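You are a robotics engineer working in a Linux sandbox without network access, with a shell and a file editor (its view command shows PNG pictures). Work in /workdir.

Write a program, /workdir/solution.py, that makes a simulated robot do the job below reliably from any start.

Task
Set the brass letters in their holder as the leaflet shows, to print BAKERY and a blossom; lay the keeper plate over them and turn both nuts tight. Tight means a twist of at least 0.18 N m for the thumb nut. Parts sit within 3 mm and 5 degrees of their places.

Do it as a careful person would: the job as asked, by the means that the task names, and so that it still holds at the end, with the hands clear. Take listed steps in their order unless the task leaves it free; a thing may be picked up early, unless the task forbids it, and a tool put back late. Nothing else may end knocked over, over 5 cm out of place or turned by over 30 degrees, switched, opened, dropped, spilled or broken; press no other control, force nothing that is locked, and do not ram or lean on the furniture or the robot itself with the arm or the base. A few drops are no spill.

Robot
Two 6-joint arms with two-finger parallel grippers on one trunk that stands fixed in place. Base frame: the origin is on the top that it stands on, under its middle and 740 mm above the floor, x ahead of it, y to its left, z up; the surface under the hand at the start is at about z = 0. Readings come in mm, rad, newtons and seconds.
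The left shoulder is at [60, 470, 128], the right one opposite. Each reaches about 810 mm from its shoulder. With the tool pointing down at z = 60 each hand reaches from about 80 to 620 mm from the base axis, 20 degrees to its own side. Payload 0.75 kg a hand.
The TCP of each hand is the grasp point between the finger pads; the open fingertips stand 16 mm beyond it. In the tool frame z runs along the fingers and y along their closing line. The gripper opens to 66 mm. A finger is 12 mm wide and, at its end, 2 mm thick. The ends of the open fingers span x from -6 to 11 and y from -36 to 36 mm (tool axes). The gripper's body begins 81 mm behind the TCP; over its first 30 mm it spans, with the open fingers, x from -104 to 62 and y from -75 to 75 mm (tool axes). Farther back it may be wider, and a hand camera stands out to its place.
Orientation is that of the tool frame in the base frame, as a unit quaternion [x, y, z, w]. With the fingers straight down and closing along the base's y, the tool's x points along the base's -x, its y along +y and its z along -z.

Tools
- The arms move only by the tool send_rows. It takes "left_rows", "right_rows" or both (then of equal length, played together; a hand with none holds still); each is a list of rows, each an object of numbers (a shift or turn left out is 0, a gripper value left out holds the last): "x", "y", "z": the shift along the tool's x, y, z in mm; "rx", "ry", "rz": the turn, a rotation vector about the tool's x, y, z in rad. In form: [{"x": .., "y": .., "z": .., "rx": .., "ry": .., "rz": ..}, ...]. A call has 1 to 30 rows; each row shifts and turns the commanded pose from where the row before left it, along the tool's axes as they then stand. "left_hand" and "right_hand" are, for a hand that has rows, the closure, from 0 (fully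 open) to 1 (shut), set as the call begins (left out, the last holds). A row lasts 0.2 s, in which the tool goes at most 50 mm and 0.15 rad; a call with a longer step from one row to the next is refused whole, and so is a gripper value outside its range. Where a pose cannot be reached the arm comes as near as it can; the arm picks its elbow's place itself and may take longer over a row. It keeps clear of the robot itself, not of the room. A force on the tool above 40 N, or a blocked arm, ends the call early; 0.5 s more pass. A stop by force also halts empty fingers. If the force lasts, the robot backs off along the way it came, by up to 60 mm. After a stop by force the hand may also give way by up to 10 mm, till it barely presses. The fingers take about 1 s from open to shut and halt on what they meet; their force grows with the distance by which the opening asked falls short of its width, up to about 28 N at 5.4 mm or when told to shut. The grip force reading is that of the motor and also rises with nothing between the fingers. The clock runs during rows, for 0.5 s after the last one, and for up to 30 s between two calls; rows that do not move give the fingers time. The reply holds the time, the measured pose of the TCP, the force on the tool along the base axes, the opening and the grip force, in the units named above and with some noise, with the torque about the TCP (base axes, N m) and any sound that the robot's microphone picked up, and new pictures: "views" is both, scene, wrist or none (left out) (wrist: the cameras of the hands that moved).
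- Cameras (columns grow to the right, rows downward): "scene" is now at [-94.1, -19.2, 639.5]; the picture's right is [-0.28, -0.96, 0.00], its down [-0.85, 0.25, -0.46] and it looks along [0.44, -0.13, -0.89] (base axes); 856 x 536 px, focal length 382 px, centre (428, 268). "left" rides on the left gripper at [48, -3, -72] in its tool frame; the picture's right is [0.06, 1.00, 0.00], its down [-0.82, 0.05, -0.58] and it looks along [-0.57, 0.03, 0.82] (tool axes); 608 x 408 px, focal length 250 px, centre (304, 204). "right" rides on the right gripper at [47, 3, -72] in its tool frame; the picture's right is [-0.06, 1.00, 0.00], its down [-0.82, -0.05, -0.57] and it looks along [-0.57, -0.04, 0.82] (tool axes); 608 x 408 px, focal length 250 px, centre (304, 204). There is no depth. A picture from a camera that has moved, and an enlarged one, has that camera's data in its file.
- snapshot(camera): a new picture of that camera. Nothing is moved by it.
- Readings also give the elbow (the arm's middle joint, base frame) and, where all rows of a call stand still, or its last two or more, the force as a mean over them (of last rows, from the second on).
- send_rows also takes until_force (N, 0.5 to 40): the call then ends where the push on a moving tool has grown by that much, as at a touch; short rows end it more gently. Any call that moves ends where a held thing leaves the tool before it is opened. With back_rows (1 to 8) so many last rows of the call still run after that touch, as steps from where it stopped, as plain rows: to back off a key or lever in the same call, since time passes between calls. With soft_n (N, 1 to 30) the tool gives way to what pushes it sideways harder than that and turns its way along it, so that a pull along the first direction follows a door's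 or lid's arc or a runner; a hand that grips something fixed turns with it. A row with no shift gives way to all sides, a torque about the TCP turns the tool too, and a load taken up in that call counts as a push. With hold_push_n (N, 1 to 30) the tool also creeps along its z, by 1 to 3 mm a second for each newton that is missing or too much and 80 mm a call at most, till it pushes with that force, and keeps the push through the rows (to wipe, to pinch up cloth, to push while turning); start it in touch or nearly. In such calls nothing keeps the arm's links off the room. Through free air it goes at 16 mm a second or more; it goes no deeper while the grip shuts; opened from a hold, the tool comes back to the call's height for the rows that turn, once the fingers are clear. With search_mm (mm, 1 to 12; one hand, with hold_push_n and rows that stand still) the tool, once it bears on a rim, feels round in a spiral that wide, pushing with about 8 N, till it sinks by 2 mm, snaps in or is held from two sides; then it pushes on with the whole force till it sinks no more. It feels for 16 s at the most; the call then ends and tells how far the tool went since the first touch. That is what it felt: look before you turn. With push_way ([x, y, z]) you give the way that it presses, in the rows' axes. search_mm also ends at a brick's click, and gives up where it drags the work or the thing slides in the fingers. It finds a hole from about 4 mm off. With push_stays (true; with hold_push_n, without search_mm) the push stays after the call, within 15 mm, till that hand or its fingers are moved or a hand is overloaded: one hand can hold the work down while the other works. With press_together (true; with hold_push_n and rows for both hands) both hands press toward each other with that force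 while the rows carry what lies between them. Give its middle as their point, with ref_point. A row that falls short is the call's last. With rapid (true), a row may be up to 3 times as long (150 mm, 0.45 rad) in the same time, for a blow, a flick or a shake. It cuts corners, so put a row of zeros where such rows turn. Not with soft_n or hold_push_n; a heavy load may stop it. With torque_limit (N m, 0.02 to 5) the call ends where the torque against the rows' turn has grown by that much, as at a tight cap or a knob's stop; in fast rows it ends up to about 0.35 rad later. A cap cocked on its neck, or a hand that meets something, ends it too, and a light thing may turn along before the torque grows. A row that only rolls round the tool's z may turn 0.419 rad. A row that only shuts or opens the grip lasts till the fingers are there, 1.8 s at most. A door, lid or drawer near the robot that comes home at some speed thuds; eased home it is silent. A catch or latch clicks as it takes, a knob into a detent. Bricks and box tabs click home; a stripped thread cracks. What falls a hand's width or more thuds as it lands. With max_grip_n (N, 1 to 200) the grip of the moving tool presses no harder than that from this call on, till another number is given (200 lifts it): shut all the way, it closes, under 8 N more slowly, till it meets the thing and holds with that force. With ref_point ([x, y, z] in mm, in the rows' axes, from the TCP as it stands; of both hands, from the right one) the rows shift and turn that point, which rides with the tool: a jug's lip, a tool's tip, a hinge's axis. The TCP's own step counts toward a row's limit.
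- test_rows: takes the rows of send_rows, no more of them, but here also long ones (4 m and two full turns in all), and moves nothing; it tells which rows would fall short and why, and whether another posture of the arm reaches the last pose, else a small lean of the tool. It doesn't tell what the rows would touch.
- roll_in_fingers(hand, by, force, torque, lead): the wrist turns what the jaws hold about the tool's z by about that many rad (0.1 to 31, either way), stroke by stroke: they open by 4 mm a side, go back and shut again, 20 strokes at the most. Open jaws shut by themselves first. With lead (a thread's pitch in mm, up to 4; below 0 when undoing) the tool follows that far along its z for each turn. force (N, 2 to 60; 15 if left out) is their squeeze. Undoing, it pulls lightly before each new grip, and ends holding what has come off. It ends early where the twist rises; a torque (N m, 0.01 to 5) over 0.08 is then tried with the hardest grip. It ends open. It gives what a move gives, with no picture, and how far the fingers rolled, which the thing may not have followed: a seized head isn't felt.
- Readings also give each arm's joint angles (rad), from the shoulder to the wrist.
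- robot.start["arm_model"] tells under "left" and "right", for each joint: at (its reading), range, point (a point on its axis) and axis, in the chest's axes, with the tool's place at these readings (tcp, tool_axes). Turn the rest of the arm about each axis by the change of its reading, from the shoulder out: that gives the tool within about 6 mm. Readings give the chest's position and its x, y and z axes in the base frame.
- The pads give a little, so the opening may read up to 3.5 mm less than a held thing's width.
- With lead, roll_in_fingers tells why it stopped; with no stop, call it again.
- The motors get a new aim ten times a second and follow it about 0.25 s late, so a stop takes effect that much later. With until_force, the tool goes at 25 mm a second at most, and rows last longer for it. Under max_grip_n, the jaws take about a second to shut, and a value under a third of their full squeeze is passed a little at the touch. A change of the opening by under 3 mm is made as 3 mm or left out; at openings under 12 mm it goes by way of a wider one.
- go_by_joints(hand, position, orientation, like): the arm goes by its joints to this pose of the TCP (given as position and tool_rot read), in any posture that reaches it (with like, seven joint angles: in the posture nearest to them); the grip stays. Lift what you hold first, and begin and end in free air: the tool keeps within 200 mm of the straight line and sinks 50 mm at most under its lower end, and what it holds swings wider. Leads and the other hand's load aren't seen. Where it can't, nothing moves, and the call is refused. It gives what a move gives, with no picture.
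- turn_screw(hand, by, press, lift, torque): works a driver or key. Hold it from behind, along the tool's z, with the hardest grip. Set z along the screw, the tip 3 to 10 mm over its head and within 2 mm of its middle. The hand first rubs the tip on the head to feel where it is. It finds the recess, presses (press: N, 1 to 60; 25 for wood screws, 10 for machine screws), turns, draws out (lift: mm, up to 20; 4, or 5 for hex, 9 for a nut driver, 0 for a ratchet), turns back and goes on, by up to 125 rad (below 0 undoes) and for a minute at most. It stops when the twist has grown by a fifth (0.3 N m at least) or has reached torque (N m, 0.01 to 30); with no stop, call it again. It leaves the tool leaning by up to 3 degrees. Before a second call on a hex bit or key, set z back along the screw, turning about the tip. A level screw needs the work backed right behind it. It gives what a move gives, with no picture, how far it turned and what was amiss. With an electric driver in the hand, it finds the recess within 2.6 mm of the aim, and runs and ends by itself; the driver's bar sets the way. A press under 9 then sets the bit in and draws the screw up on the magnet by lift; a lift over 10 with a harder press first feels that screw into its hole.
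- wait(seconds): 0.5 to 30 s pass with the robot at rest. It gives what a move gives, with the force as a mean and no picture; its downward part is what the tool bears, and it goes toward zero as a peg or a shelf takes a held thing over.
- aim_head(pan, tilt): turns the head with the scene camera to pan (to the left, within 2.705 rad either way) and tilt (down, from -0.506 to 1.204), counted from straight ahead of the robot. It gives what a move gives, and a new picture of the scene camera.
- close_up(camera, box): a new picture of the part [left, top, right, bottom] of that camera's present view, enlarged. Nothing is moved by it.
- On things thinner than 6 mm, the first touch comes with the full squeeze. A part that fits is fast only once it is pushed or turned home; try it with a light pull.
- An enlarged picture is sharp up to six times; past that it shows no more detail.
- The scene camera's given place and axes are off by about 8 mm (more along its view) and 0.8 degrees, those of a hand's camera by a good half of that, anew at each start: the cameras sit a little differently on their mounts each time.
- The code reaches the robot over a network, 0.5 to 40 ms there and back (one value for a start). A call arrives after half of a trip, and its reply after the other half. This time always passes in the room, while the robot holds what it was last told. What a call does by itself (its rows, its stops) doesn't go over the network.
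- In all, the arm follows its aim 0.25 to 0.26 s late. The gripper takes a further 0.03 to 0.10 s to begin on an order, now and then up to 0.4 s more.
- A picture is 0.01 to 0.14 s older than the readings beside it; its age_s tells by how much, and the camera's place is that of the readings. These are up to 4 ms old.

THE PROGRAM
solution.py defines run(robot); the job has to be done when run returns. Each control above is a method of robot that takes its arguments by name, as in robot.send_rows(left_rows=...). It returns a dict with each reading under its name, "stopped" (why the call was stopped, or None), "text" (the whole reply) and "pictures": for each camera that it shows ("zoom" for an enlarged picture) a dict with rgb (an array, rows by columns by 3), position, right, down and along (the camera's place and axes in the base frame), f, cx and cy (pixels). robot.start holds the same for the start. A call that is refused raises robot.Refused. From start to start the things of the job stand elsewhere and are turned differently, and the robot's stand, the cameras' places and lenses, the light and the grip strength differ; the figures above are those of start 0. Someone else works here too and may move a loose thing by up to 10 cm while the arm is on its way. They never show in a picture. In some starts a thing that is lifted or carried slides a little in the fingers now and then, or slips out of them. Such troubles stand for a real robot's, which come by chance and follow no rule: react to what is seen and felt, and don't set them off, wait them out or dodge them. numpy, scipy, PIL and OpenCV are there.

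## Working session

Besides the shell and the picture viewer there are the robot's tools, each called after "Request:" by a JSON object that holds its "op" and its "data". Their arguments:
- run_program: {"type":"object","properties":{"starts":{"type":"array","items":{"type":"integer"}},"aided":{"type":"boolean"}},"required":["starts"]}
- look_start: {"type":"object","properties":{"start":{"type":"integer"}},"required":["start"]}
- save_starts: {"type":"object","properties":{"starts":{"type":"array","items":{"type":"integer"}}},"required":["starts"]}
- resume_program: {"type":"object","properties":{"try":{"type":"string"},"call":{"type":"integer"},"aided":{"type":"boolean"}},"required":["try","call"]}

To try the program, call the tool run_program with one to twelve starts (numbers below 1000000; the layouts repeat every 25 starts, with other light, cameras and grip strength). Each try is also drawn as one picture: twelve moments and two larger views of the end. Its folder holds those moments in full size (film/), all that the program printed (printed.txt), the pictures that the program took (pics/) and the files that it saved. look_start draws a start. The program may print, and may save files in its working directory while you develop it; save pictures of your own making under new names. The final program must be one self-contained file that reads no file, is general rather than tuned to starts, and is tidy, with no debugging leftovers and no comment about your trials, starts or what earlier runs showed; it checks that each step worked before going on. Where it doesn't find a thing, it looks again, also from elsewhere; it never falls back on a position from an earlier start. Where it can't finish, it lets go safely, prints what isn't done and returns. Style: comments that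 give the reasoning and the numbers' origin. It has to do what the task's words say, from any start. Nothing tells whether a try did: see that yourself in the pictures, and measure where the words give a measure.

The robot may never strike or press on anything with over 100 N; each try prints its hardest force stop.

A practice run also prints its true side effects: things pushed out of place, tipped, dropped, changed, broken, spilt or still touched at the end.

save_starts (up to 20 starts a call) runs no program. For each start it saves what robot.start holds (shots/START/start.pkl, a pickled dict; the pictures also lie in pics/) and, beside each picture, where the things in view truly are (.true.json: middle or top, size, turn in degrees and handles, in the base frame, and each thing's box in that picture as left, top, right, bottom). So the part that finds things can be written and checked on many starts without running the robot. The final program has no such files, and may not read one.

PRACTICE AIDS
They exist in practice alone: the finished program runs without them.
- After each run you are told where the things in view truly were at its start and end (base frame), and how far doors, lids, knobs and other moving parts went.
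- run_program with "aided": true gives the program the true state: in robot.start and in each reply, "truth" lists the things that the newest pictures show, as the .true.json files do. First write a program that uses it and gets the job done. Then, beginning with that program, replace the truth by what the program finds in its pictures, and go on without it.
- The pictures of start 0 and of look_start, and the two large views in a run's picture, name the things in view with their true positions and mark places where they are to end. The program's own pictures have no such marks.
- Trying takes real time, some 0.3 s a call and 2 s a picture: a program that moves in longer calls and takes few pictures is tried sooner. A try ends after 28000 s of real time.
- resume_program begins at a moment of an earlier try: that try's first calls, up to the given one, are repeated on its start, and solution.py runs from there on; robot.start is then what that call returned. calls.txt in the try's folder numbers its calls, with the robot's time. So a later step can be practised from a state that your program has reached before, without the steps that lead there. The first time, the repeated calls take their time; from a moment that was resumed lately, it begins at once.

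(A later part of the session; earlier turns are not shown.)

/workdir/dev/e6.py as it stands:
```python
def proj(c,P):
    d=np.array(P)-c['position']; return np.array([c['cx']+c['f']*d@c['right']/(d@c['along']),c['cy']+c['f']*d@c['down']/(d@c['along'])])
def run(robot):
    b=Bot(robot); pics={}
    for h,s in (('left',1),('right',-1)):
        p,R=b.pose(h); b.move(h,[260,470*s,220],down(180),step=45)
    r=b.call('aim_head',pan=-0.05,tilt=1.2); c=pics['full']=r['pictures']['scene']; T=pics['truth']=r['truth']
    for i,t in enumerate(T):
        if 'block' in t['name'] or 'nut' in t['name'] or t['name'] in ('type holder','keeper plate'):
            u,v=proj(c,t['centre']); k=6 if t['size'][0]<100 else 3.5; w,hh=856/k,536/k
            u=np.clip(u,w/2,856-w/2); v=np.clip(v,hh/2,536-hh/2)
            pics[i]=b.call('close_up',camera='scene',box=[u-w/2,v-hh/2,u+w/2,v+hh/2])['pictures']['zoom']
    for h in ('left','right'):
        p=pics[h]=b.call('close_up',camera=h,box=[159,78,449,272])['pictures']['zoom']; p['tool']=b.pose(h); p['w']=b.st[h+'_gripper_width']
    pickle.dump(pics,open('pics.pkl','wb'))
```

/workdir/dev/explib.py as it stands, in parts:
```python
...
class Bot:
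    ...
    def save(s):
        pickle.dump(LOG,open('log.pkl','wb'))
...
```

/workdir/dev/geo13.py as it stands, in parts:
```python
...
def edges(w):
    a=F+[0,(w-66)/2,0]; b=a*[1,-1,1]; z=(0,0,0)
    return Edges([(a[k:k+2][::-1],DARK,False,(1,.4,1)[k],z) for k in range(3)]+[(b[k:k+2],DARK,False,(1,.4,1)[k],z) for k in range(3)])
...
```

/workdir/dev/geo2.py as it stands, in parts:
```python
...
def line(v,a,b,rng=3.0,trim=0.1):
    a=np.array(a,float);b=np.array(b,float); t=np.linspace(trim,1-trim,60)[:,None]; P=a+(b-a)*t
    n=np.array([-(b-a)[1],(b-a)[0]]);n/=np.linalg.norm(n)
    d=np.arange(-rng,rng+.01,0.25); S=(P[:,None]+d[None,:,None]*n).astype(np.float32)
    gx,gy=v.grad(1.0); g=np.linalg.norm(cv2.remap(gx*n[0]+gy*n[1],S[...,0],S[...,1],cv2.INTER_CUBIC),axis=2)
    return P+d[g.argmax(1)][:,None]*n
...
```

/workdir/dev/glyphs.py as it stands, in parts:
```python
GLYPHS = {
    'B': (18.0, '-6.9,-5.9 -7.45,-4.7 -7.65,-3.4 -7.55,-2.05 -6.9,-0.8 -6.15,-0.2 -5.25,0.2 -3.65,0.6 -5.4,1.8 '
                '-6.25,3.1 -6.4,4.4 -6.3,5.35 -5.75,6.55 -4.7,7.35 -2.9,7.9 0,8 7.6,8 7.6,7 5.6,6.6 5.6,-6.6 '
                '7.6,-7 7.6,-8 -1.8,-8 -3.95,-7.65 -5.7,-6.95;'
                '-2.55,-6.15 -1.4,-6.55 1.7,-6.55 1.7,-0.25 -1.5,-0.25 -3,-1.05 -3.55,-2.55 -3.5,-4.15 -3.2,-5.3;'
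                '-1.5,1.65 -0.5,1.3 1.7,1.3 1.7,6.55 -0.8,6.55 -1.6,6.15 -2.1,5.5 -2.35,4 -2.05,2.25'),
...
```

View /workdir/pics/m.png

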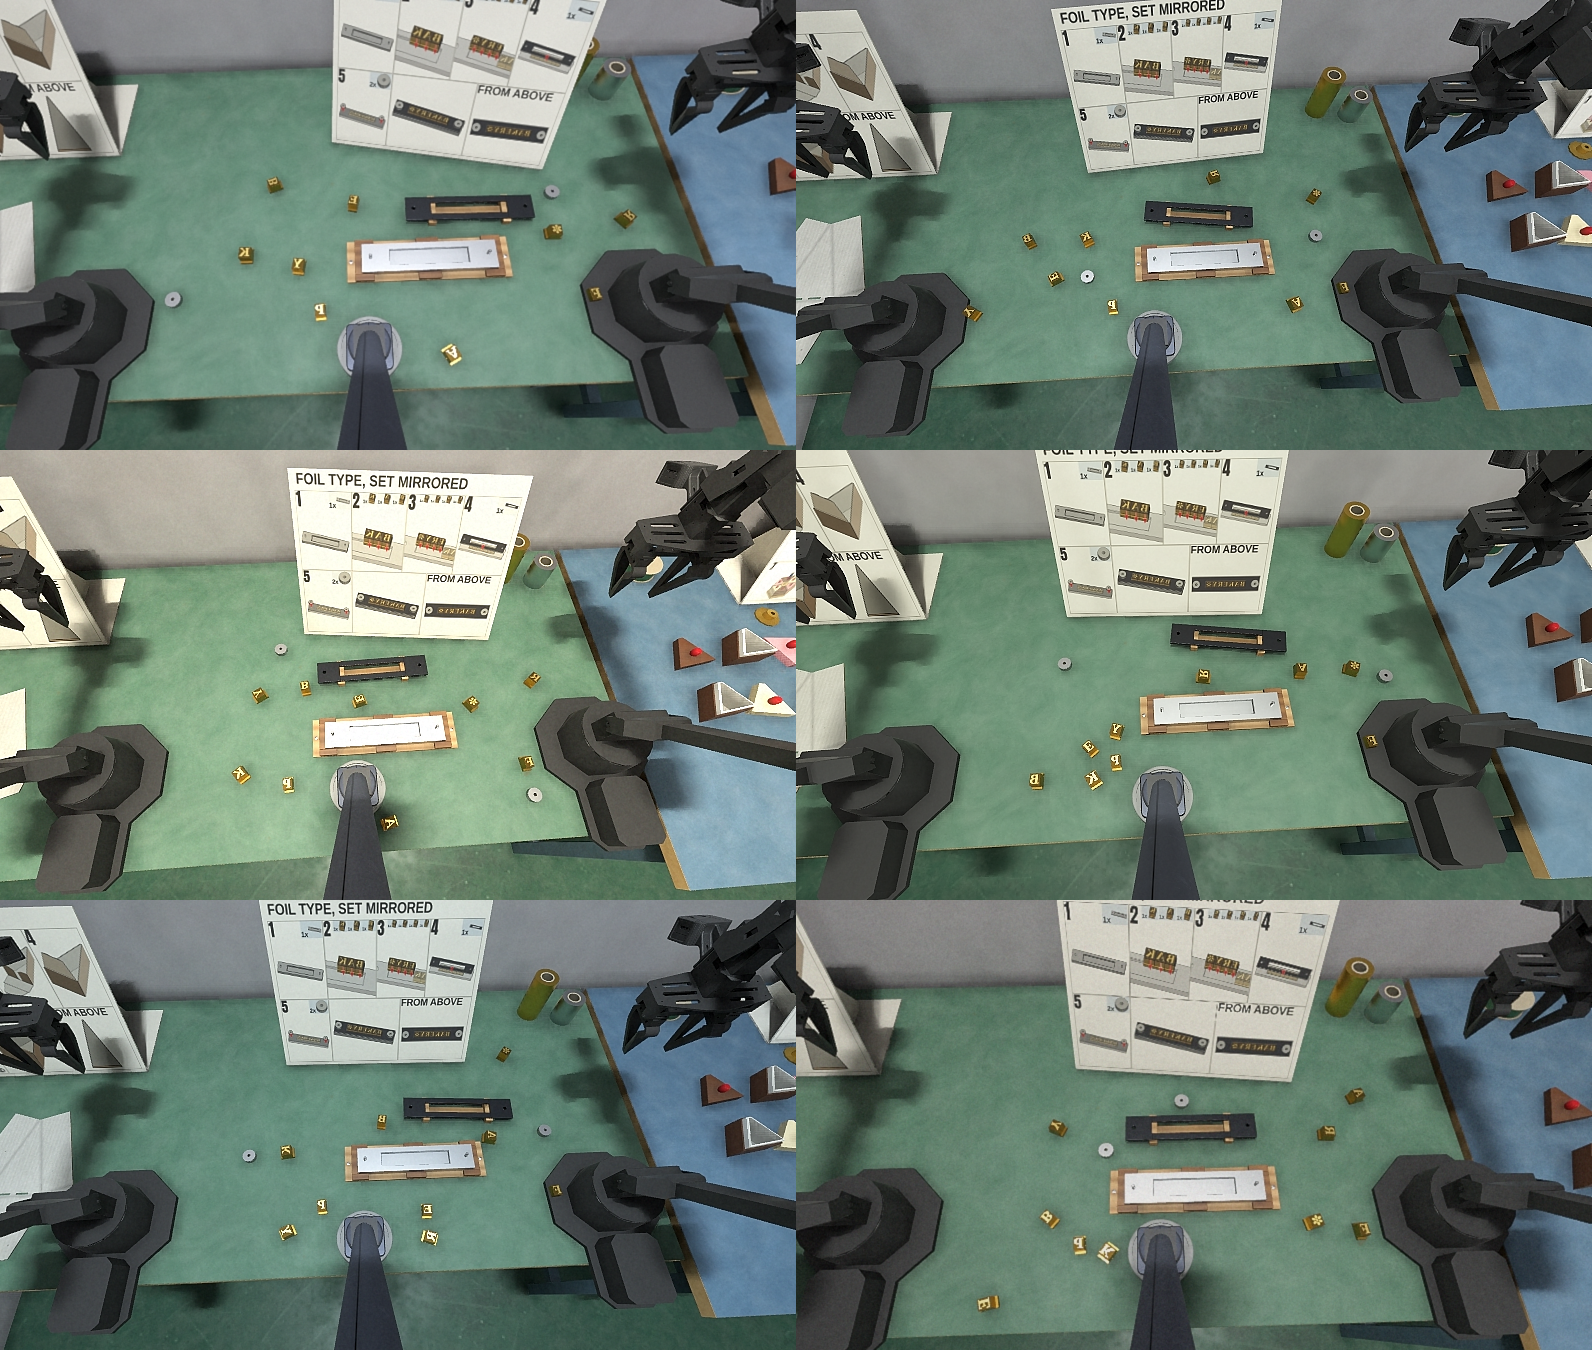

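View /workdir/pics/m2.png

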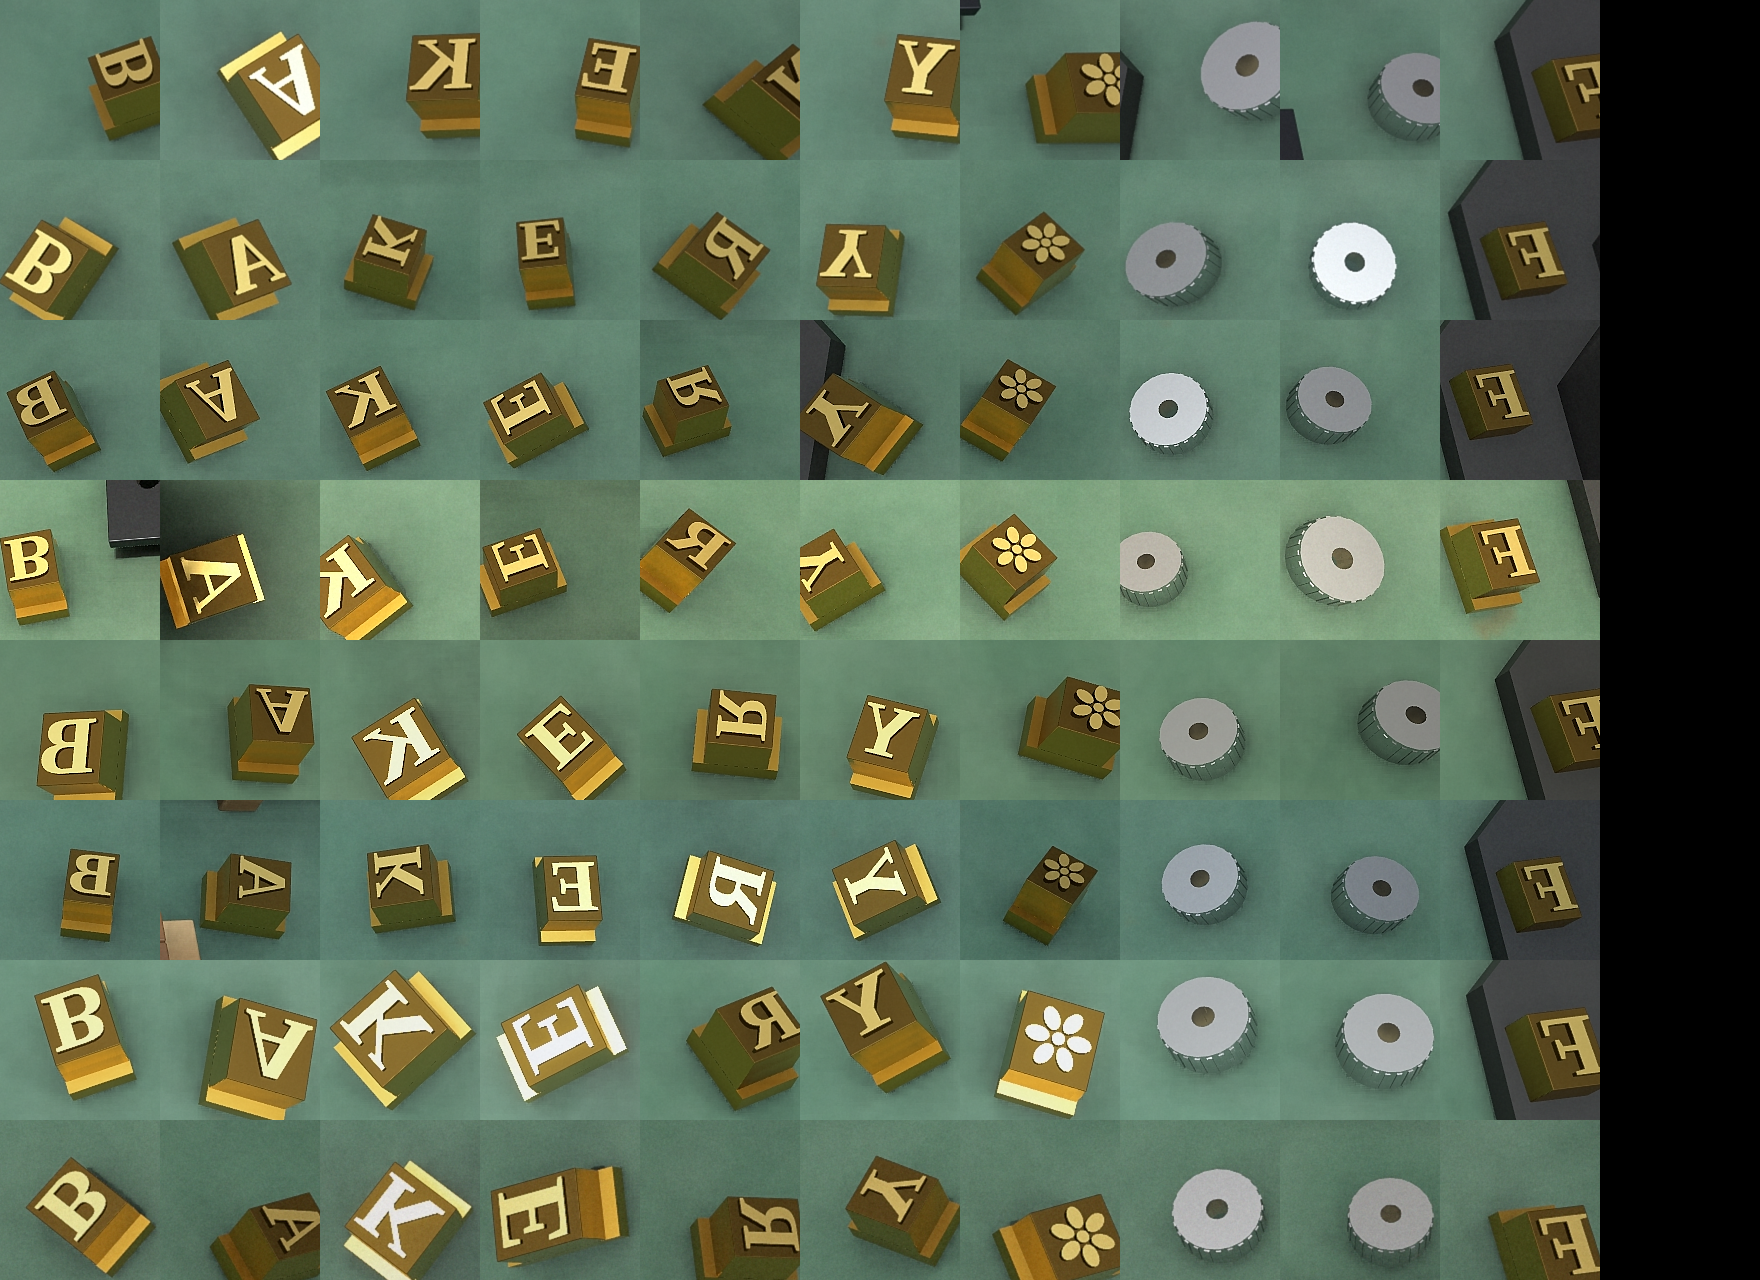

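```bash
cd /workdir; cat > src/p1_geom.py <<'E'
import itertools

import cv2
import numpy as np
from scipy.spatial.transform import Rotation

# ---------------------------------------------------------------------------
# Poses: 4 x 4 matrices, lengths in mm, angles in rad
# ---------------------------------------------------------------------------

inv, norm = np.linalg.inv, np.linalg.norm
UP = np.array([0.0, 0.0, 1.0])


def pose(p=(0, 0, 0), R=np.eye(3)):
    T = np.eye(4)
    T[:3, :3], T[:3, 3] = R, p
    return T


def shift(x=0.0, y=0.0, z=0.0):
    return pose((x, y, z))


def turn(x=0.0, y=0.0, z=0.0):
    """The pure turn with this rotation vector."""
    return pose(R=cv2.Rodrigues(np.array([x, y, z], float))[0])


def nudge(step):
    return shift(*step[:3]) @ turn(*step[3:])


def rotvec(T):
    return Rotation.from_matrix(np.array(T[:3, :3])).as_rotvec()


def carry(T, points):
    return np.asarray(points, float) @ T[:3, :3].T + T[:3, 3]


def heading(T):
    """The turn about the vertical, read off the y axis, which a lean leaves level."""
    return np.arctan2(-T[0, 1], T[1, 1])


def tilt(T):
    return np.arccos(np.clip(T[2, 2], -1, 1))


def wrap(angle):
    return (angle + np.pi) % (2 * np.pi) - np.pi


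def blend(A, B, s):
    """The pose at the fraction s of the way from A to B."""
    T = A @ turn(*rotvec(inv(A) @ B) * s)
    T[:3, 3] += (B - A)[:3, 3] * s
    return T


def apart(A, B):
    """The level distance between two poses."""
    return norm((A - B)[:2, 3])


def oblong(a, b, z=0.0):
    """Corners of a rectangle with these half sides, clockwise from above."""
    return np.array([(-a, -b, z), (-a, b, z), (a, b, z), (a, -b, z)], float)


def oval(a, b, z=0.0, n=16):
    t = -np.arange(n) * 2 * np.pi / n
    return np.stack([a * np.cos(t), b * np.sin(t), np.full(n, z)], 1)


E
cat > src/p2_vision.py <<'E'
# ---------------------------------------------------------------------------
# Seeing: outlines of known size are searched for and then fitted to edges
# ---------------------------------------------------------------------------

# Kinds of edge: weights on the slope of log(red, green, blue) that give a
# positive sum on the way out of the outline. Logs make it blind to exposure.
BRIGHT = (-0.2, -0.35, -0.45)   # polished glyph, or paper, on a darker ground
DARK = (0.2, 0.6, 0.2)          # black part on a lighter ground
GREY_ON_WOOD = (0.8, 0.0, -0.8)  # by colour alone, so shadows don't count
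GREY_ON_TABLE = (-1.0, 0.5, 0.0)
ANY = (0.0, 0.0, 0.0)           # facets that may be lighter or darker


class View:
    """A picture with its camera's pose T (x right, y down, z along)."""

    def __init__(self, picture, T=None):
        self.rgb = np.asarray(picture["rgb"])
        self.height, self.width = self.rgb.shape[:2]
        u, _, vt = np.linalg.svd(np.array([picture[k] for k in ("right", "down", "along")], float).T)
        self.T = pose(picture["position"], u @ vt) if T is None else T
        self.f = float(picture["f"])
        self.centre = np.array([picture["cx"], picture["cy"]], float) - 0.5
        self.log = np.log(self.rgb.astype(np.float32) + 8)
        # Scaled so that a sharp edge reads as its step in log brightness.
        soft = cv2.GaussianBlur(self.log, (0, 0), 1.0) * (2.5 / 8)
        self.slopes = cv2.Sobel(soft, -1, 1, 0), cv2.Sobel(soft, -1, 0, 1)

    def project(self, points):
        q = (np.asarray(points, float) - self.T[:3, 3]) @ self.T[:3, :3]
        return self.centre + self.f * q[..., :2] / np.maximum(q[..., 2:], 1.0)

    def at_height(self, pixel, z):
        """Where a pixel's ray meets the level z."""
        ray = self.T[:3, :3] @ np.r_[(np.asarray(pixel) - self.centre) / self.f, 1]
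        return self.T[:3, 3] + ray * (z - self.T[2, 3]) / ray[2]

    def shows(self, points, border=3):
        uv = self.project(points)
        return ((uv > border) & (uv < np.array([self.width, self.height]) - 1 - border)).all(-1)

    def flat(self, image, T, half, scale):
        """The image as seen square onto T's x-y plane, at scale px per mm; 0 outside."""
        x, y = (np.arange(-round(h * scale), round(h * scale) + 1) / scale for h in half)
        grid = np.stack([*np.meshgrid(x, y), np.zeros((len(y), len(x)))], -1)
        uv = self.project(carry(T, grid)).astype(np.float32)
        return cv2.remap(image, uv[..., 0], uv[..., 1], cv2.INTER_LINEAR)

    def cover(self, bodies):
        """Mask of the pixels behind these convex bodies, with a small rim."""
        mask = np.zeros((self.height, self.width), np.uint8)
        for body in bodies:
            hull = cv2.convexHull(np.clip(self.project(body), -2e4, 2e4).astype(np.int32))
            cv2.fillConvexPoly(mask, hull, 1)
        return cv2.dilate(mask, np.ones((7, 7)))


def edge(corners, kind, step, facing=UP, closed=True):
    """Samples of a clockwise outline, one row each: place, direction, kind and
    the normal of the face that has to look at the camera for it to show."""
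    corners = np.asarray(corners, float)
    rows = []
    for a, b in zip(corners, np.roll(corners, -1, 0) if closed else corners[1:]):
        n = max(1, round(norm(b - a) / step))
        rows += [[a + (b - a) * (k + 0.5) / n, (b - a) / norm(b - a), kind, facing] for k in range(n)]
    return np.array(rows, float)


def placed(T, edges):
    out = edges @ T[:3, :3].T
    out[:, 0] += T[:3, 3]
    out[:, 2] = edges[:, 2]
    return out


def search(view, mark, T, reach, scale, angles):
    """Slide and turn a level outline of one kind within reach of the pose T.
    Returns the best pose and its mean agreement with the picture (1 at most)."""
    size = norm(mark[:, 0, :2], axis=1).max() + 2 / scale
    half = np.ceil((np.broadcast_to(reach, 2) + size) * scale) / scale
    plane = T @ shift(z=mark[0, 0, 2])
    image = view.log @ mark[0, 2].astype(np.float32)
    image = cv2.pyrDown(view.flat(image, plane, half, 2 * scale))
    slope = np.dstack([cv2.Sobel(image, -1, 1, 0), cv2.Sobel(image, -1, 0, 1)]) / 8
    # Every clear edge counts alike; soft shading (under 0.06 a pixel) hardly counts.
    slope /= np.sqrt((slope ** 2).sum(2, keepdims=True) + 0.06 ** 2)
    slope *= cv2.erode(view.flat(np.ones(view.rgb.shape[:2], np.uint8), plane, half, scale), np.ones((5, 5)))[..., None]
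    r = int(size * scale)
    best = (-1.0, T)
    for angle in angles:
        spin = turn(z=angle)
        cells = np.round(carry(spin, mark[:, 0])[:, :2] * scale).astype(int) + r
        template = np.zeros((2 * r + 1, 2 * r + 1, 2), np.float32)
        np.add.at(template, (cells[:, 1], cells[:, 0]), carry(spin, np.cross(UP, mark[:, 1]))[:, :2])
        _, score, _, at = cv2.minMaxLoc(cv2.matchTemplate(slope, template, cv2.TM_CCORR))
        if score > best[0]:
            best = (score, T @ shift(*((np.array(at) + r) / scale - half)) @ spin)
    return best[1], best[0] / len(mark)


def crossings(view, edges, T, reach, hidden):
    """For the samples that are in sight: the picture's edges along their normals."""
    E = placed(T, edges)
    ray = E[:, 0] - view.T[:3, 3]
    uv = view.project(E[:, 0])
    way = view.project(E[:, 0] + 0.05 * E[:, 1]) - uv
    normal = np.stack([way[:, 1], -way[:, 0]], 1) / (norm(way, axis=1)[:, None] + 1e-9)
    seen = view.shows(E[:, 0]) & (norm(way, axis=1) * norm(ray, axis=1) > 0.012 * view.f)
    seen &= (E[:, 3] * ray).sum(1) <= -0.12 * norm(ray, axis=1) * norm(E[:, 3], axis=1)
    if hidden is not None:
        seen[seen] = hidden[tuple(uv[seen, ::-1].astype(int).T)] == 0
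    if seen.sum() < 12:
        return None
    uv, normal, kind = uv[seen], normal[seen], edges[seen, 2][:, None]
    steps = np.arange(-reach, reach + 0.1, 0.5)
    probe = (uv[:, None] + steps[:, None] * normal[:, None]).astype(np.float32)
    gx, gy = (cv2.remap(g, probe[..., 0], probe[..., 1], cv2.INTER_CUBIC) for g in view.slopes)
    nx, ny = normal.T[..., None, None]
    across, along = (np.where(kind.any(2), (g * kind).sum(2), np.sqrt((g ** 2).mean(2)))
                     for g in (gx * nx + gy * ny, gy * nx - gx * ny))
    a, b, c = across[:, :-2], across[:, 1:-1], across[:, 2:]
    peak = (b > a) & (b >= c) & (b > 0.02)
    at = steps[1:-1] + peak * 0.25 * (a - c) / np.minimum(a - 2 * b + c, -1e-9)
    strength = peak * b ** 2 / (b ** 2 + 0.1 ** 2 + 4 * along[:, 1:-1] ** 2)
    return edges[seen, 0], uv, normal, at, strength


def fit(view, edges, T, spread, slack, hidden=None, prior=None):
    """Refine the pose T, which may be off by slack mm. spread: how far the truth
    may lie from the prior pose, for three shifts and three turns in its own axes.
    Returns the pose and the share of the samples in sight that lie on an edge."""
    prior = T if prior is None else prior
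    stiffness = np.diag(1 / np.array(spread, float) ** 2)
    sigma = max(1.0, slack * view.f / np.median(norm(carry(T, edges[:, 0]) - view.T[:3, 3], axis=1)))
    while True:
        found = crossings(view, edges, T, np.ceil(2.5 * sigma + 1), hidden)
        if found is None:
            return T, 0.0
        points, uv, normal, at, strength = found
        J = np.stack([((view.project(carry(T @ nudge(1e-4 * e), points)) - uv) * normal).sum(1) * 1e4
                      for e in np.eye(6)], 1)
        off = inv(prior) @ T
        pull = stiffness @ np.r_[off[:3, 3], rotvec(off)]
        step = np.zeros(6)
        for _ in range(4):
            likely = strength * np.exp(-0.5 * ((at - (J @ step)[:, None]) / sigma) ** 2)
            pick = np.arange(len(at)), likely.argmax(1)
            JW = J.T * likely[pick] / (2 * sigma) ** 2
            step = np.linalg.solve(JW @ J + stiffness, JW @ at[pick] - pull)
        T = T @ nudge(step)
        if sigma <= 0.7:
            hits = (strength * (np.abs(at - (J @ step)[:, None]) < 1.3)).max(1) > 0.25
            return T, float(hits.mean())
        sigma = max(0.7, sigma * 0.65)


E
python3 - <<'E'
# glyph table at true scale
exec(open('/workdir/dev/glyphs.py').read().split('def oval')[0])
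import textwrap
W=dict(B=17.9,A=19.7,K=21.0,E=17.4,R=19.95,Y=19.5,P=16.6,F=16.3)
out='GLYPHS = {\n'
for k,(w,t) in GLYPHS.items():
    loops=[' '.join(','.join(('%.2f'%(float(a)*0.98)).rstrip('0').rstrip('.') for a in p.split(',')) for p in l.split()) for l in t.split(';')]
    lines=textwrap.wrap(' ; '.join(loops),88)
    out+=f'    "{k}": ({W[k]}, '+('\n'+' '*10).join('"'+l+(' ' if i<len(lines)-1 else '')+'"' for i,l in enumerate(lines))+'),\n'
open('/workdir/dev/glyph_table.txt','w').write(out+'}\n')
E
cat > /tmp/head.txt <<'E'
# ---------------------------------------------------------------------------
# The parts, measured from enlarged pictures. Origins: middle of the underside;
# of the holder, the middle of its top. A set block has the holder's axes.
# ---------------------------------------------------------------------------

# Block width, and the glyph's outlines as seen from above (x right, y up).
E
cat > /tmp/tail.txt <<'E'
FOOT, BODY = 14.0, 10.6                 # half lengths of a block's foot and body
FOOT_TOP, FACE, RELIEF = 7.2, 21.0, 23.0  # heights of foot, body and glyph
HOLDER_TOP = 21.0                       # above the table
POCKET, DEPTH = (68.3, 14.55), 7.3      # half sides, inside a chamfer of 1 mm
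STUD, STUD_TOP = 102.2, 13.1            # the M6 studs stand at x = +-STUD
PLATE, WINDOW, THICK = (117.4, 24.0), (68.6, 11.8), 5.0  # the keeper
REST_TOP = 14.0                         # the keeper waits on a wooden rest
NUT_RADIUS, NUT_TOP = 12.75, 10.5


class Part:
    """half: half sides; grip: half widths along x and y where fingers take it;
    mark: the outline to search for; edges: all that is fitted."""

    def __init__(self, name, half, top, grip, mark, more=()):
        self.name, self.half, self.top, self.grip, self.mark = name, half, top, grip, mark
        self.edges = np.concatenate([mark, *more])
        self.body = np.r_[oblong(*half), oblong(*half, top)]


def make_block(name, width, loops):
    w = width / 2
    more = [edge(oblong(w, BODY, FACE), ANY, 0.7)]
    for s in (1, -1):
        end, ledge = (0, s, 0), (0, s, 0.3)
        lines = [([(-w, s * y, z), (w, s * y, z)], facing)
                 for y, z, facing in ((FOOT, 0, end), (FOOT, FOOT_TOP, ledge), (BODY, FOOT_TOP, end))]
        lines.append(([(s * w, -FOOT, 0), (s * w, FOOT, 0)], (s, 0, 0)))
        for x in (w, -w):
            a, b, c, d = ((x, s * y, z) for y, z in ((FOOT, 0), (FOOT, FOOT_TOP), (BODY, FOOT_TOP), (BODY, FACE)))
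            lines += [([a, b, c, d], (x, 0, 0)), ([a, b], end), ([c, d], end)]
        more += [edge(line, ANY, 0.7, facing, closed=False) for line, facing in lines]
    mark = np.concatenate([edge(loop, BRIGHT, 0.5) for loop in loops])
    return Part(name, (w, FOOT), RELIEF, (w, BODY), mark, more)


def make_holder():
    a, b = POCKET
    more = [edge(oblong(a + 1, b + 1), ANY, 1.0)]
    for z, rise in ((-1, 0.5), (-DEPTH, 0)):
        corners = oblong(a, b, z)
        for k, inward in enumerate(((1, 0), (0, -1), (-1, 0), (0, 1))):
            more.append(edge(corners[[k, (k + 1) % 4]], ANY, 1.0, (*inward, rise), closed=False))
    more += [edge(oval(2.05, 2.05, STUD_TOP) + (x, 0, 0), ANY, 0.5) for x in (STUD, -STUD)]
    # Its room is that of the wooden jig round it.
    return Part("holder", (140, 38), 0, None, edge(oblong(117.4, 26.3), GREY_ON_WOOD, 1.5), more)


def make_keeper():
    mark = np.r_[edge(oblong(*PLATE, THICK), DARK, 1.5), edge(oblong(*WINDOW, THICK)[::-1], DARK, 1.5)]
    holes = [edge(oval(4.05, 4.05, THICK) + (x, 0, 0), ANY, 0.7) for x in (STUD, -STUD)]
    return Part("keeper", PLATE, THICK, PLATE, mark, holes)


BLOCKS = {name: make_block(name, width, [[[*map(float, p.split(",")), RELIEF] for p in loop.split()]
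                                         for loop in text.split(";")])
          for name, (width, text) in GLYPHS.items()}
BLOCKS["blossom"] = make_block("blossom", 20.15, [oval(1.69, 1.69, RELIEF)] + [
    carry(turn(z=k * np.pi / 3) @ shift(5.47), oval(3.04, 2.04, RELIEF)) for k in range(6)])
HOLDER, KEEPER = make_holder(), make_keeper()
NUT = Part("nut", (13, 13), NUT_TOP, (13, 13),
           np.r_[edge(oval(NUT_RADIUS, NUT_RADIUS, NUT_TOP, 24), GREY_ON_TABLE, 1.1),
                 edge(oval(3.25, 3.25, NUT_TOP)[::-1], GREY_ON_TABLE, 0.6)])

# The leaflet sets the type mirrored: seen from the robot the glyphs stand
# upright and run from B on the right (the holder's +x) to the blossom on the left.
LINE = [BLOCKS[name] for name in ("B", "A", "K", "E", "R", "Y", "blossom")]


E
cat /tmp/head.txt dev/glyph_table.txt /tmp/tail.txt > src/p3_parts.py
cat > dev/t1.py <<'E'
import glob,pickle,time
for f in ('p1_geom','p2_vision','p3_parts'): exec(open(f'src/{f}.py').read())
np.set_printoptions(precision=2,suppress=True,linewidth=200)
out={}
for f in sorted(glob.glob('runs/010_*/pics.pkl')):
    p=pickle.load(open(f,'rb')); line=[]; t0=time.time(); out[f]=[]
    for i,t in enumerate(p['truth']):
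        if i not in p or t['size'][0]>100: continue
        v=View(p[i]); res=[]; T0=shift(*t['centre'][:2])
        for b in [*BLOCKS.values(),NUT]:
            T,s=search(v,b.mark,T0,25,2,np.radians(np.arange(0,360,6)) if b is not NUT else [0]); res.append((s*np.sqrt(len(b.mark)/200),s,b,T))
        res.sort(key=lambda r:-r[0]); _,s,b,T=res[0]
        T,q=fit(v,b.edges,T,[10,10,8,.015,.015,.1],0.7); out[f].append((t,v.project(carry(T,[0,0,b.top])),i,b.top))
        ns=[r[1] for r in res if r[2] is NUT][0]
        line.append(f"{t['name'].replace('letter ','')[:3].strip()}>{b.name[:2]} {s:.2f}/{res[1][0]/res[0][0]:.2f} q{q:.2f} n{ns:.2f}"+(f" {np.degrees(wrap(heading(T)-np.radians(t['yaw']))):.0f}" if b is not NUT else ''))
    print(f[9:16],round(time.time()-t0,1),' | '.join(line))
pickle.dump(out,open('dev/t1.pkl','wb'))
E
python3 dev/t1.py
```

```text
start0/ 13.4 b b>B 0.93/0.78 q0.95 n0.33 -0 | a b>A 0.89/0.50 q0.94 n0.25 -1 | k b>K 0.94/0.67 q0.94 n0.34 -1 | e b>E 0.95/0.89 q0.93 n0.35 -1 | r b>R 0.96/0.82 q0.96 n0.27 -1 | y b>Y 0.89/0.50 q0.94 n0.30 -0 | blo>bl 0.93/0.37 q0.39 n0.28 59 | thu>nu 0.88/0.39 q0.96 n0.88 | thu>nu 0.86/0.41 q0.97 n0.86 | f b>F 0.95/0.88 q0.66 n0.24 -1
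start1/ 13.7 b b>B 0.95/0.77 q0.93 n0.35 1 | a b>A 0.93/0.49 q0.95 n0.26 -0 | k b>K 0.94/0.71 q0.93 n0.24 0 | e b>E 0.95/0.90 q0.95 n0.31 -0 | r b>R 0.91/0.82 q0.91 n0.37 -0 | y b>Y 0.93/0.49 q0.92 n0.25 -1 | blo>bl 0.95/0.33 q0.91 n0.28 -0 | thu>nu 0.82/0.44 q0.96 n0.82 | thu>nu 0.78/0.43 q0.80 n0.78 | f b>F 0.96/0.88 q0.67 n0.25 1
start12 13.7 b b>B 0.94/0.72 q0.96 n0.36 1 | a b>A 0.91/0.43 q0.97 n0.25 1 | k b>K 0.88/0.75 q0.96 n0.30 1 | e b>E 0.92/0.84 q0.94 n0.33 1 | r b>R 0.93/0.76 q0.92 n0.46 1 | y b>Y 0.88/0.51 q0.90 n0.22 1 | blo>bl 0.94/0.38 q0.42 n0.26 -60 | thu>nu 0.93/0.38 q0.93 n0.93 | thu>nu 0.90/0.41 q0.96 n0.90 | f b>F 0.84/0.90 q0.68 n0.27 1
start15 13.2 b b>B 0.94/0.73 q0.98 n0.32 1 | a b>A 0.92/0.50 q0.98 n0.31 1 | k b>K 0.89/0.72 q0.93 n0.31 1 | e b>E 0.94/0.88 q0.96 n0.32 1 | r b>R 0.96/0.76 q0.90 n0.30 1 | y b>Y 0.91/0.52 q0.97 n0.24 1 | blo>bl 0.95/0.34 q0.98 n0.31 -180 | thu>nu 0.77/0.51 q0.98 n0.77 | thu>nu 0.83/0.42 q0.95 n0.83 | f b>F 0.90/0.80 q0.94 n0.27 1
start16 13.7 b b>B 0.96/0.75 q0.95 n0.30 0 | a b>A 0.91/0.43 q0.93 n0.31 1 | k b>K 0.94/0.69 q0.97 n0.31 -0 | e b>E 0.95/0.88 q0.97 n0.29 -0 | r b>R 0.90/0.79 q0.95 n0.34 0 | y b>Y 0.93/0.48 q0.94 n0.28 1 | blo>bl 0.93/0.33 q0.51 n0.30 -120 | thu>nu 0.80/0.47 q0.96 n0.80 | thu>nu 0.74/0.54 q0.97 n0.74 | f b>F 0.93/0.85 q0.69 n0.23 1
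start19 13.2 b b>B 0.95/0.72 q0.98 n0.38 -1 | a b>A 0.93/0.43 q0.95 n0.27 -0 | k b>K 0.92/0.68 q0.94 n0.27 -0 | e b>E 0.93/0.85 q0.92 n0.25 0 | r b>R 0.91/0.86 q1.00 n0.39 -1 | y b>Y 0.93/0.49 q0.97 n0.29 -1 | blo>bl 0.96/0.31 q0.43 n0.25 120 | thu>nu 0.90/0.41 q0.95 n0.90 | thu>nu 0.89/0.41 q0.98 n0.89 | f b>F 0.91/0.84 q0.67 n0.24 0
start3/ 13.6 b b>B 0.95/0.77 q0.98 n0.27 -1 | a b>A 0.93/0.46 q0.96 n0.31 -0 | k b>K 0.94/0.66 q0.95 n0.29 -1 | e b>E 0.95/0.90 q0.98 n0.26 -1 | r b>R 0.90/0.83 q0.93 n0.33 -1 | y b>Y 0.95/0.46 q0.92 n0.22 -0 | blo>bl 0.95/0.39 q0.41 n0.26 119 | thu>nu 0.74/0.47 q0.92 n0.74 | thu>nu 0.78/0.44 q0.94 n0.78 | f b>F 0.90/0.86 q0.66 n0.24 -0
start4/ 13.7 b b>B 0.96/0.78 q0.98 n0.24 -1 | a b>A 0.93/0.43 q0.88 n0.24 -1 | k b>K 0.91/0.74 q0.98 n0.29 -1 | e b>E 0.94/0.91 q0.97 n0.30 -2 | r b>R 0.94/0.84 q0.88 n0.31 -1 | y b>Y 0.94/0.48 q0.88 n0.30 -1 | blo>bl 0.96/0.32 q0.98 n0.35 179 | thu>nu 0.83/0.44 q0.87 n0.83 | thu>nu 0.84/0.45 q0.94 n0.84 | f b>F 0.89/0.88 q0.92 n0.28 -1
```

```bash
cd /workdir; cat > dev/t2.py <<'E'
import glob,pickle,time
from PIL import Image
from scipy.optimize import least_squares
for f in ('p1_geom','p2_vision','p3_parts'): exec(open(f'src/{f}.py').read())
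np.set_printoptions(precision=2,suppress=True,linewidth=200)
O=pickle.load(open('dev/t1.pkl','rb')); cal={}; ims=[]
for f,obs in O.items():
    p=pickle.load(open(f,'rb')); V=View(p['full']); vs={i:View(p[i]) for _,_,i,_ in obs}; T0=V.T.copy()
    def res(x):
        r=[]
        for t,uv,i,top in obs:
            v=vs[i]; v.T=T0@nudge(x); r+=list(v.project([*t['centre'][:2],top])-uv)
        return np.array(r)
    s=least_squares(res,np.zeros(6),loss='soft_l1'); print(f,s.x[:3],np.degrees(s.x[3:]),np.std(s.fun)); V.T=cal[f]=T0@nudge(s.x)
    ims.append([V.flat(V.rgb,shift(*c),(130,130),2.3)[::-1] for c in ((60,440,0),(0,0,0),(60,-440,0))])
pickle.dump(cal,open('dev/cal.pkl','wb'))
m=np.mean(ims,0); m=(255*(m/255)**0.6).astype(np.uint8)
Image.fromarray(np.vstack([np.hstack(m),np.hstack([(255*(x/255)**0.6).astype(np.uint8) for x in ims[2]])])).save('pics/m.png')
E
python3 dev/t2.py
```

```text
runs/010_start0/pics.pkl [-2.88  2.28 -1.32] [ 0.36 -0.92 -0.6 ] 0.7589506660549253
runs/010_start1/pics.pkl [ 4.02 -2.68  6.92] [0.43 0.04 0.  ] 0.7004455509824213
runs/010_start12/pics.pkl [ 7.2  -8.58 -1.35] [-0.38  0.24  0.36] 0.519346670463842
runs/010_start15/pics.pkl [ 1.73 -1.71  9.55] [0.17 0.99 0.73] 0.48318077939710236
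runs/010_start16/pics.pkl [-0.82  0.73 15.24] [ 0.63 -0.39  0.46] 0.8687771313962935
runs/010_start19/pics.pkl [-1.4  -1.34  3.03] [ 0.18 -0.1  -0.36] 0.9082236228170932
runs/010_start3/pics.pkl [0.1  1.48 8.44] [ 0.06 -0.28 -0.79] 0.7305406131338368
runs/010_start4/pics.pkl [-3.09 -1.18  7.09] [ 0.51 -0.25 -1.17] 0.9285649290227599
```

View /workdir/pics/m.png

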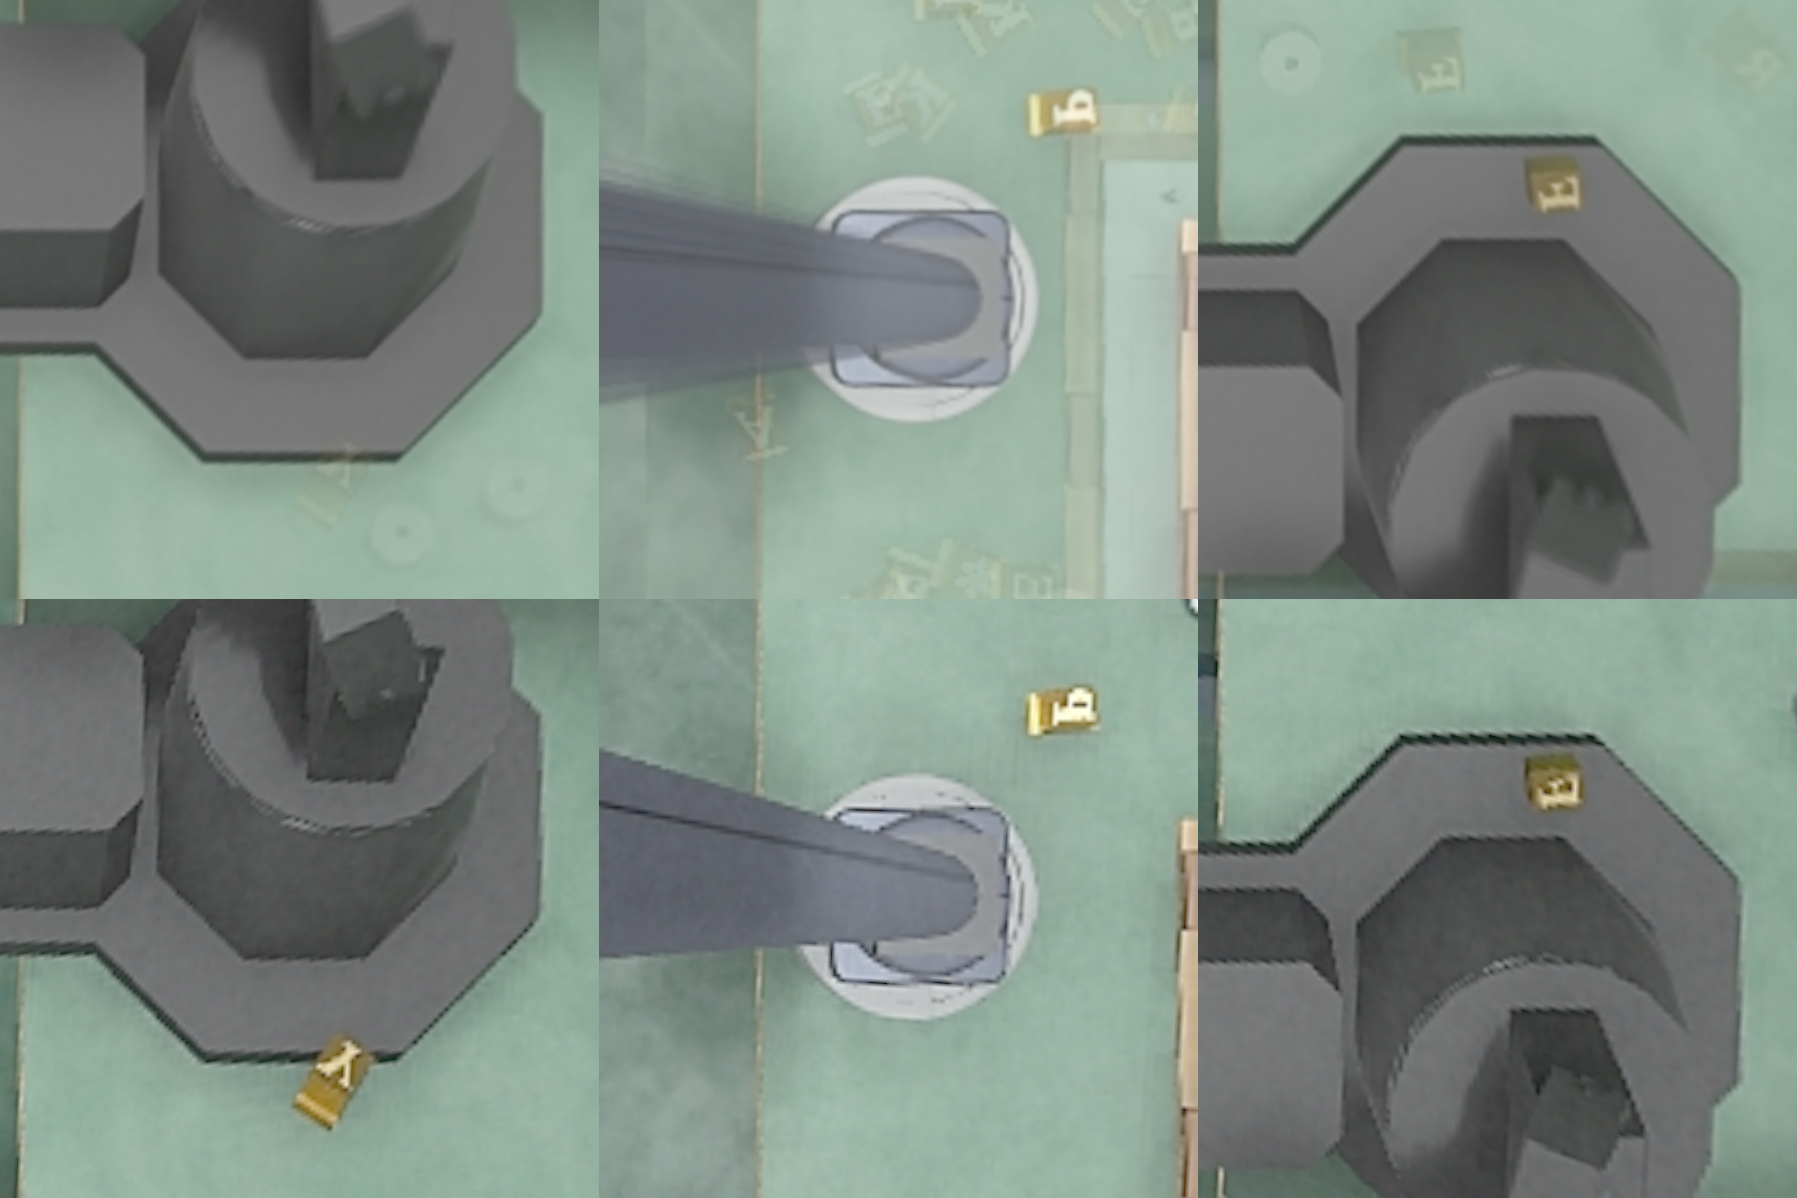

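```bash
cd /workdir; cat > dev/t3.py <<'E'
import glob,pickle,time
from PIL import Image
for f in ('p1_geom','p2_vision','p3_parts'): exec(open(f'src/{f}.py').read())
np.set_printoptions(precision=1,suppress=True,linewidth=200)
RIM=np.array([(-55,415.5,0),(-28,415.5,0),(18,369.4,0),(104,369.4,0),(166,432.8,0),(166,520,0)])
PLATES=np.r_[edge(RIM[::-1],DARK,3,closed=False),edge(RIM*(1,-1,1),DARK,3,closed=False)]
FOOTRING=edge(oval(50,50,41,32)[np.arange(-10,11)],GREY_ON_TABLE,3,closed=False)
LEAF=edge([(210,0,0),(-210,0,0)],BRIGHT,3,closed=False)
ims=[]
for f in sorted(glob.glob('runs/010_*/pics.pkl')):
    p=pickle.load(open(f,'rb')); V=View(p['full']); C=V.T.copy(); t0=time.time(); tr={t['name']:t for t in p['truth']}
    T,s=search(V,PLATES,np.eye(4),35,0.4,np.radians(np.arange(-3,3.1,.5)))
    T,q=fit(V,placed(inv(C),np.r_[PLATES,FOOTRING]),T@C,[8,8,12,.015,.015,.015],6,prior=C); V.T=C@inv(T)@C
    cal=pickle.load(open('dev/cal.pkl','rb'))[f]; W=View(p['full'],cal)
    print(f[9:16],f'{s:.2f} {q:.2f}',[ (V.at_height(W.project(P),0)-P)[:2] for P in np.array([(0,0,0),(350,-350,0),(350,250,0)])])
    line=''
    for part,name,z in ((HOLDER,'type holder',21),(KEEPER,'keeper plate',14)):
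        T,s=search(V,part.mark,shift(200,-60,z)@turn(z=-np.pi/2),(260,200),0.4,np.radians(np.arange(-90,90,2)))
        T,q=fit(V,part.mark,T,[20,20,2,.005,.005,.1],3); t=tr[name]; line+=f" {name[:6]} {s:.2f} {q:.2f} {T[:2,3]-t['centre'][:2]} {np.degrees(heading(T))-t['yaw']:.1f}"
        if part is HOLDER: H=T
        else: K=T
    L,s=search(V,LEAF,shift(400,-60)@turn(z=-np.pi/2),(260,150),0.4,np.radians(np.arange(-35,35,1))); t=tr.get('leaflet')
    line+=f" leaf {s:.2f} {L[:2,3]} {np.degrees(heading(L)):.0f}"+(f" true {carry(shift(*t['centre'])@turn(z=np.radians(t['yaw'])),[0,-96.5,0])[:2]} {t['yaw']}" if t else '')
    print(line,round(time.time()-t0,1))
    ch=cv2.GaussianBlur(V.log[...,[0,2]]-V.log[...,[1]],(0,0),0.8)
    Z=shift(185,-60,10); half=(300,480); sc=0.5
    med=np.median(V.flat(ch,shift(180,0),(180,330),0.2).reshape(-1,2),0)
    other=(norm(ch-med,axis=2)>0.2)
    known=V.cover([carry(H,np.r_[oblong(140,38,-21),oblong(140,38,-10)]),carry(K,KEEPER.body),carry(K,oblong(75,28,-5))])
    m=V.flat((other&(known==0)).astype(np.float32),Z,half,sc); d=cv2.GaussianBlur(m,(0,0),6*sc)-cv2.GaussianBlur(m,(0,0),18*sc)
    pk=np.argwhere((d==cv2.dilate(d,np.ones((13,13))))&(d>0.3)); P=carry(Z,np.c_[pk[:,::-1]/sc-half,0*pk[:,0]])
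    small=np.array([t['centre'][:2] for t in p['truth'] if t['size'][0]<30]); D=norm(P[:,None,:2]-small,axis=2)
    print('   true',np.int32(100*d[tuple(pk[D.argmin(0)].T)]),D.min(0),'false',[(int(a),int(b),int(100*c)) for (a,b,_),c in zip(P[D.min(1)>15],d[tuple(pk[D.min(1)>15].T)])])
    ims.append((np.dstack([m,d.clip(0,1),d.clip(0,1)])*255).astype(np.uint8)[::-1])
Image.fromarray(np.vstack([np.hstack(ims[:4]),np.hstack(ims[4:])])).save('pics/m.png')
E
python3 dev/t3.py
```

```text
start0/ 0.82 0.98 [array([-0.1, -0.1]), array([ 1.1, -0.9]), array([1.2, 1. ])]Traceback (most recent call last):
  File "/workdir/dev/t3.py", line 19, in <module>
    T,q=fit(V,part.mark,T,[20,20,2,.005,.005,.1],3); t=tr[name]; line+=f" {name[:6]} {s:.2f} {q:.2f} {T[:2,3]-t['centre'][:2]} {np.degrees(heading(T))-t['yaw']:.1f}"
                                                       ~~^^^^^^
KeyError: 'type holder'
```

```bash
cd /workdir; sed -i "s|tr={t\['name'\]:t for t in p\['truth'\]}|import json; tr={t['name']:t for t in json.load(open('shots/%s/pics/000_scene.true.json'%f.split('start')[1].split('/')[0]))['things']+p['truth']}|" dev/t3.py; python3 dev/t3.py
```

```text
start0/ 0.82 0.98 [array([-0.1, -0.1]), array([ 1.1, -0.9]), array([1.2, 1. ])]
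 type h 0.89 0.99 [-3.  1.] -0.1 keeper 0.71 0.61 [-0.7  0.5] -0.1 leaf 0.97 [ 387.5 -150. ] -102 true [ 383.6 -143.9] -102.0 1.9Traceback (most recent call last):
  File "/workdir/dev/t3.py", line 32, in <module>
    small=np.array([t['centre'][:2] for t in p['truth'] if t['size'][0]<30]); D=norm(P[:,None,:2]-small,axis=2)
                                                           ~^^^^^^^^
KeyError: 'size'
```

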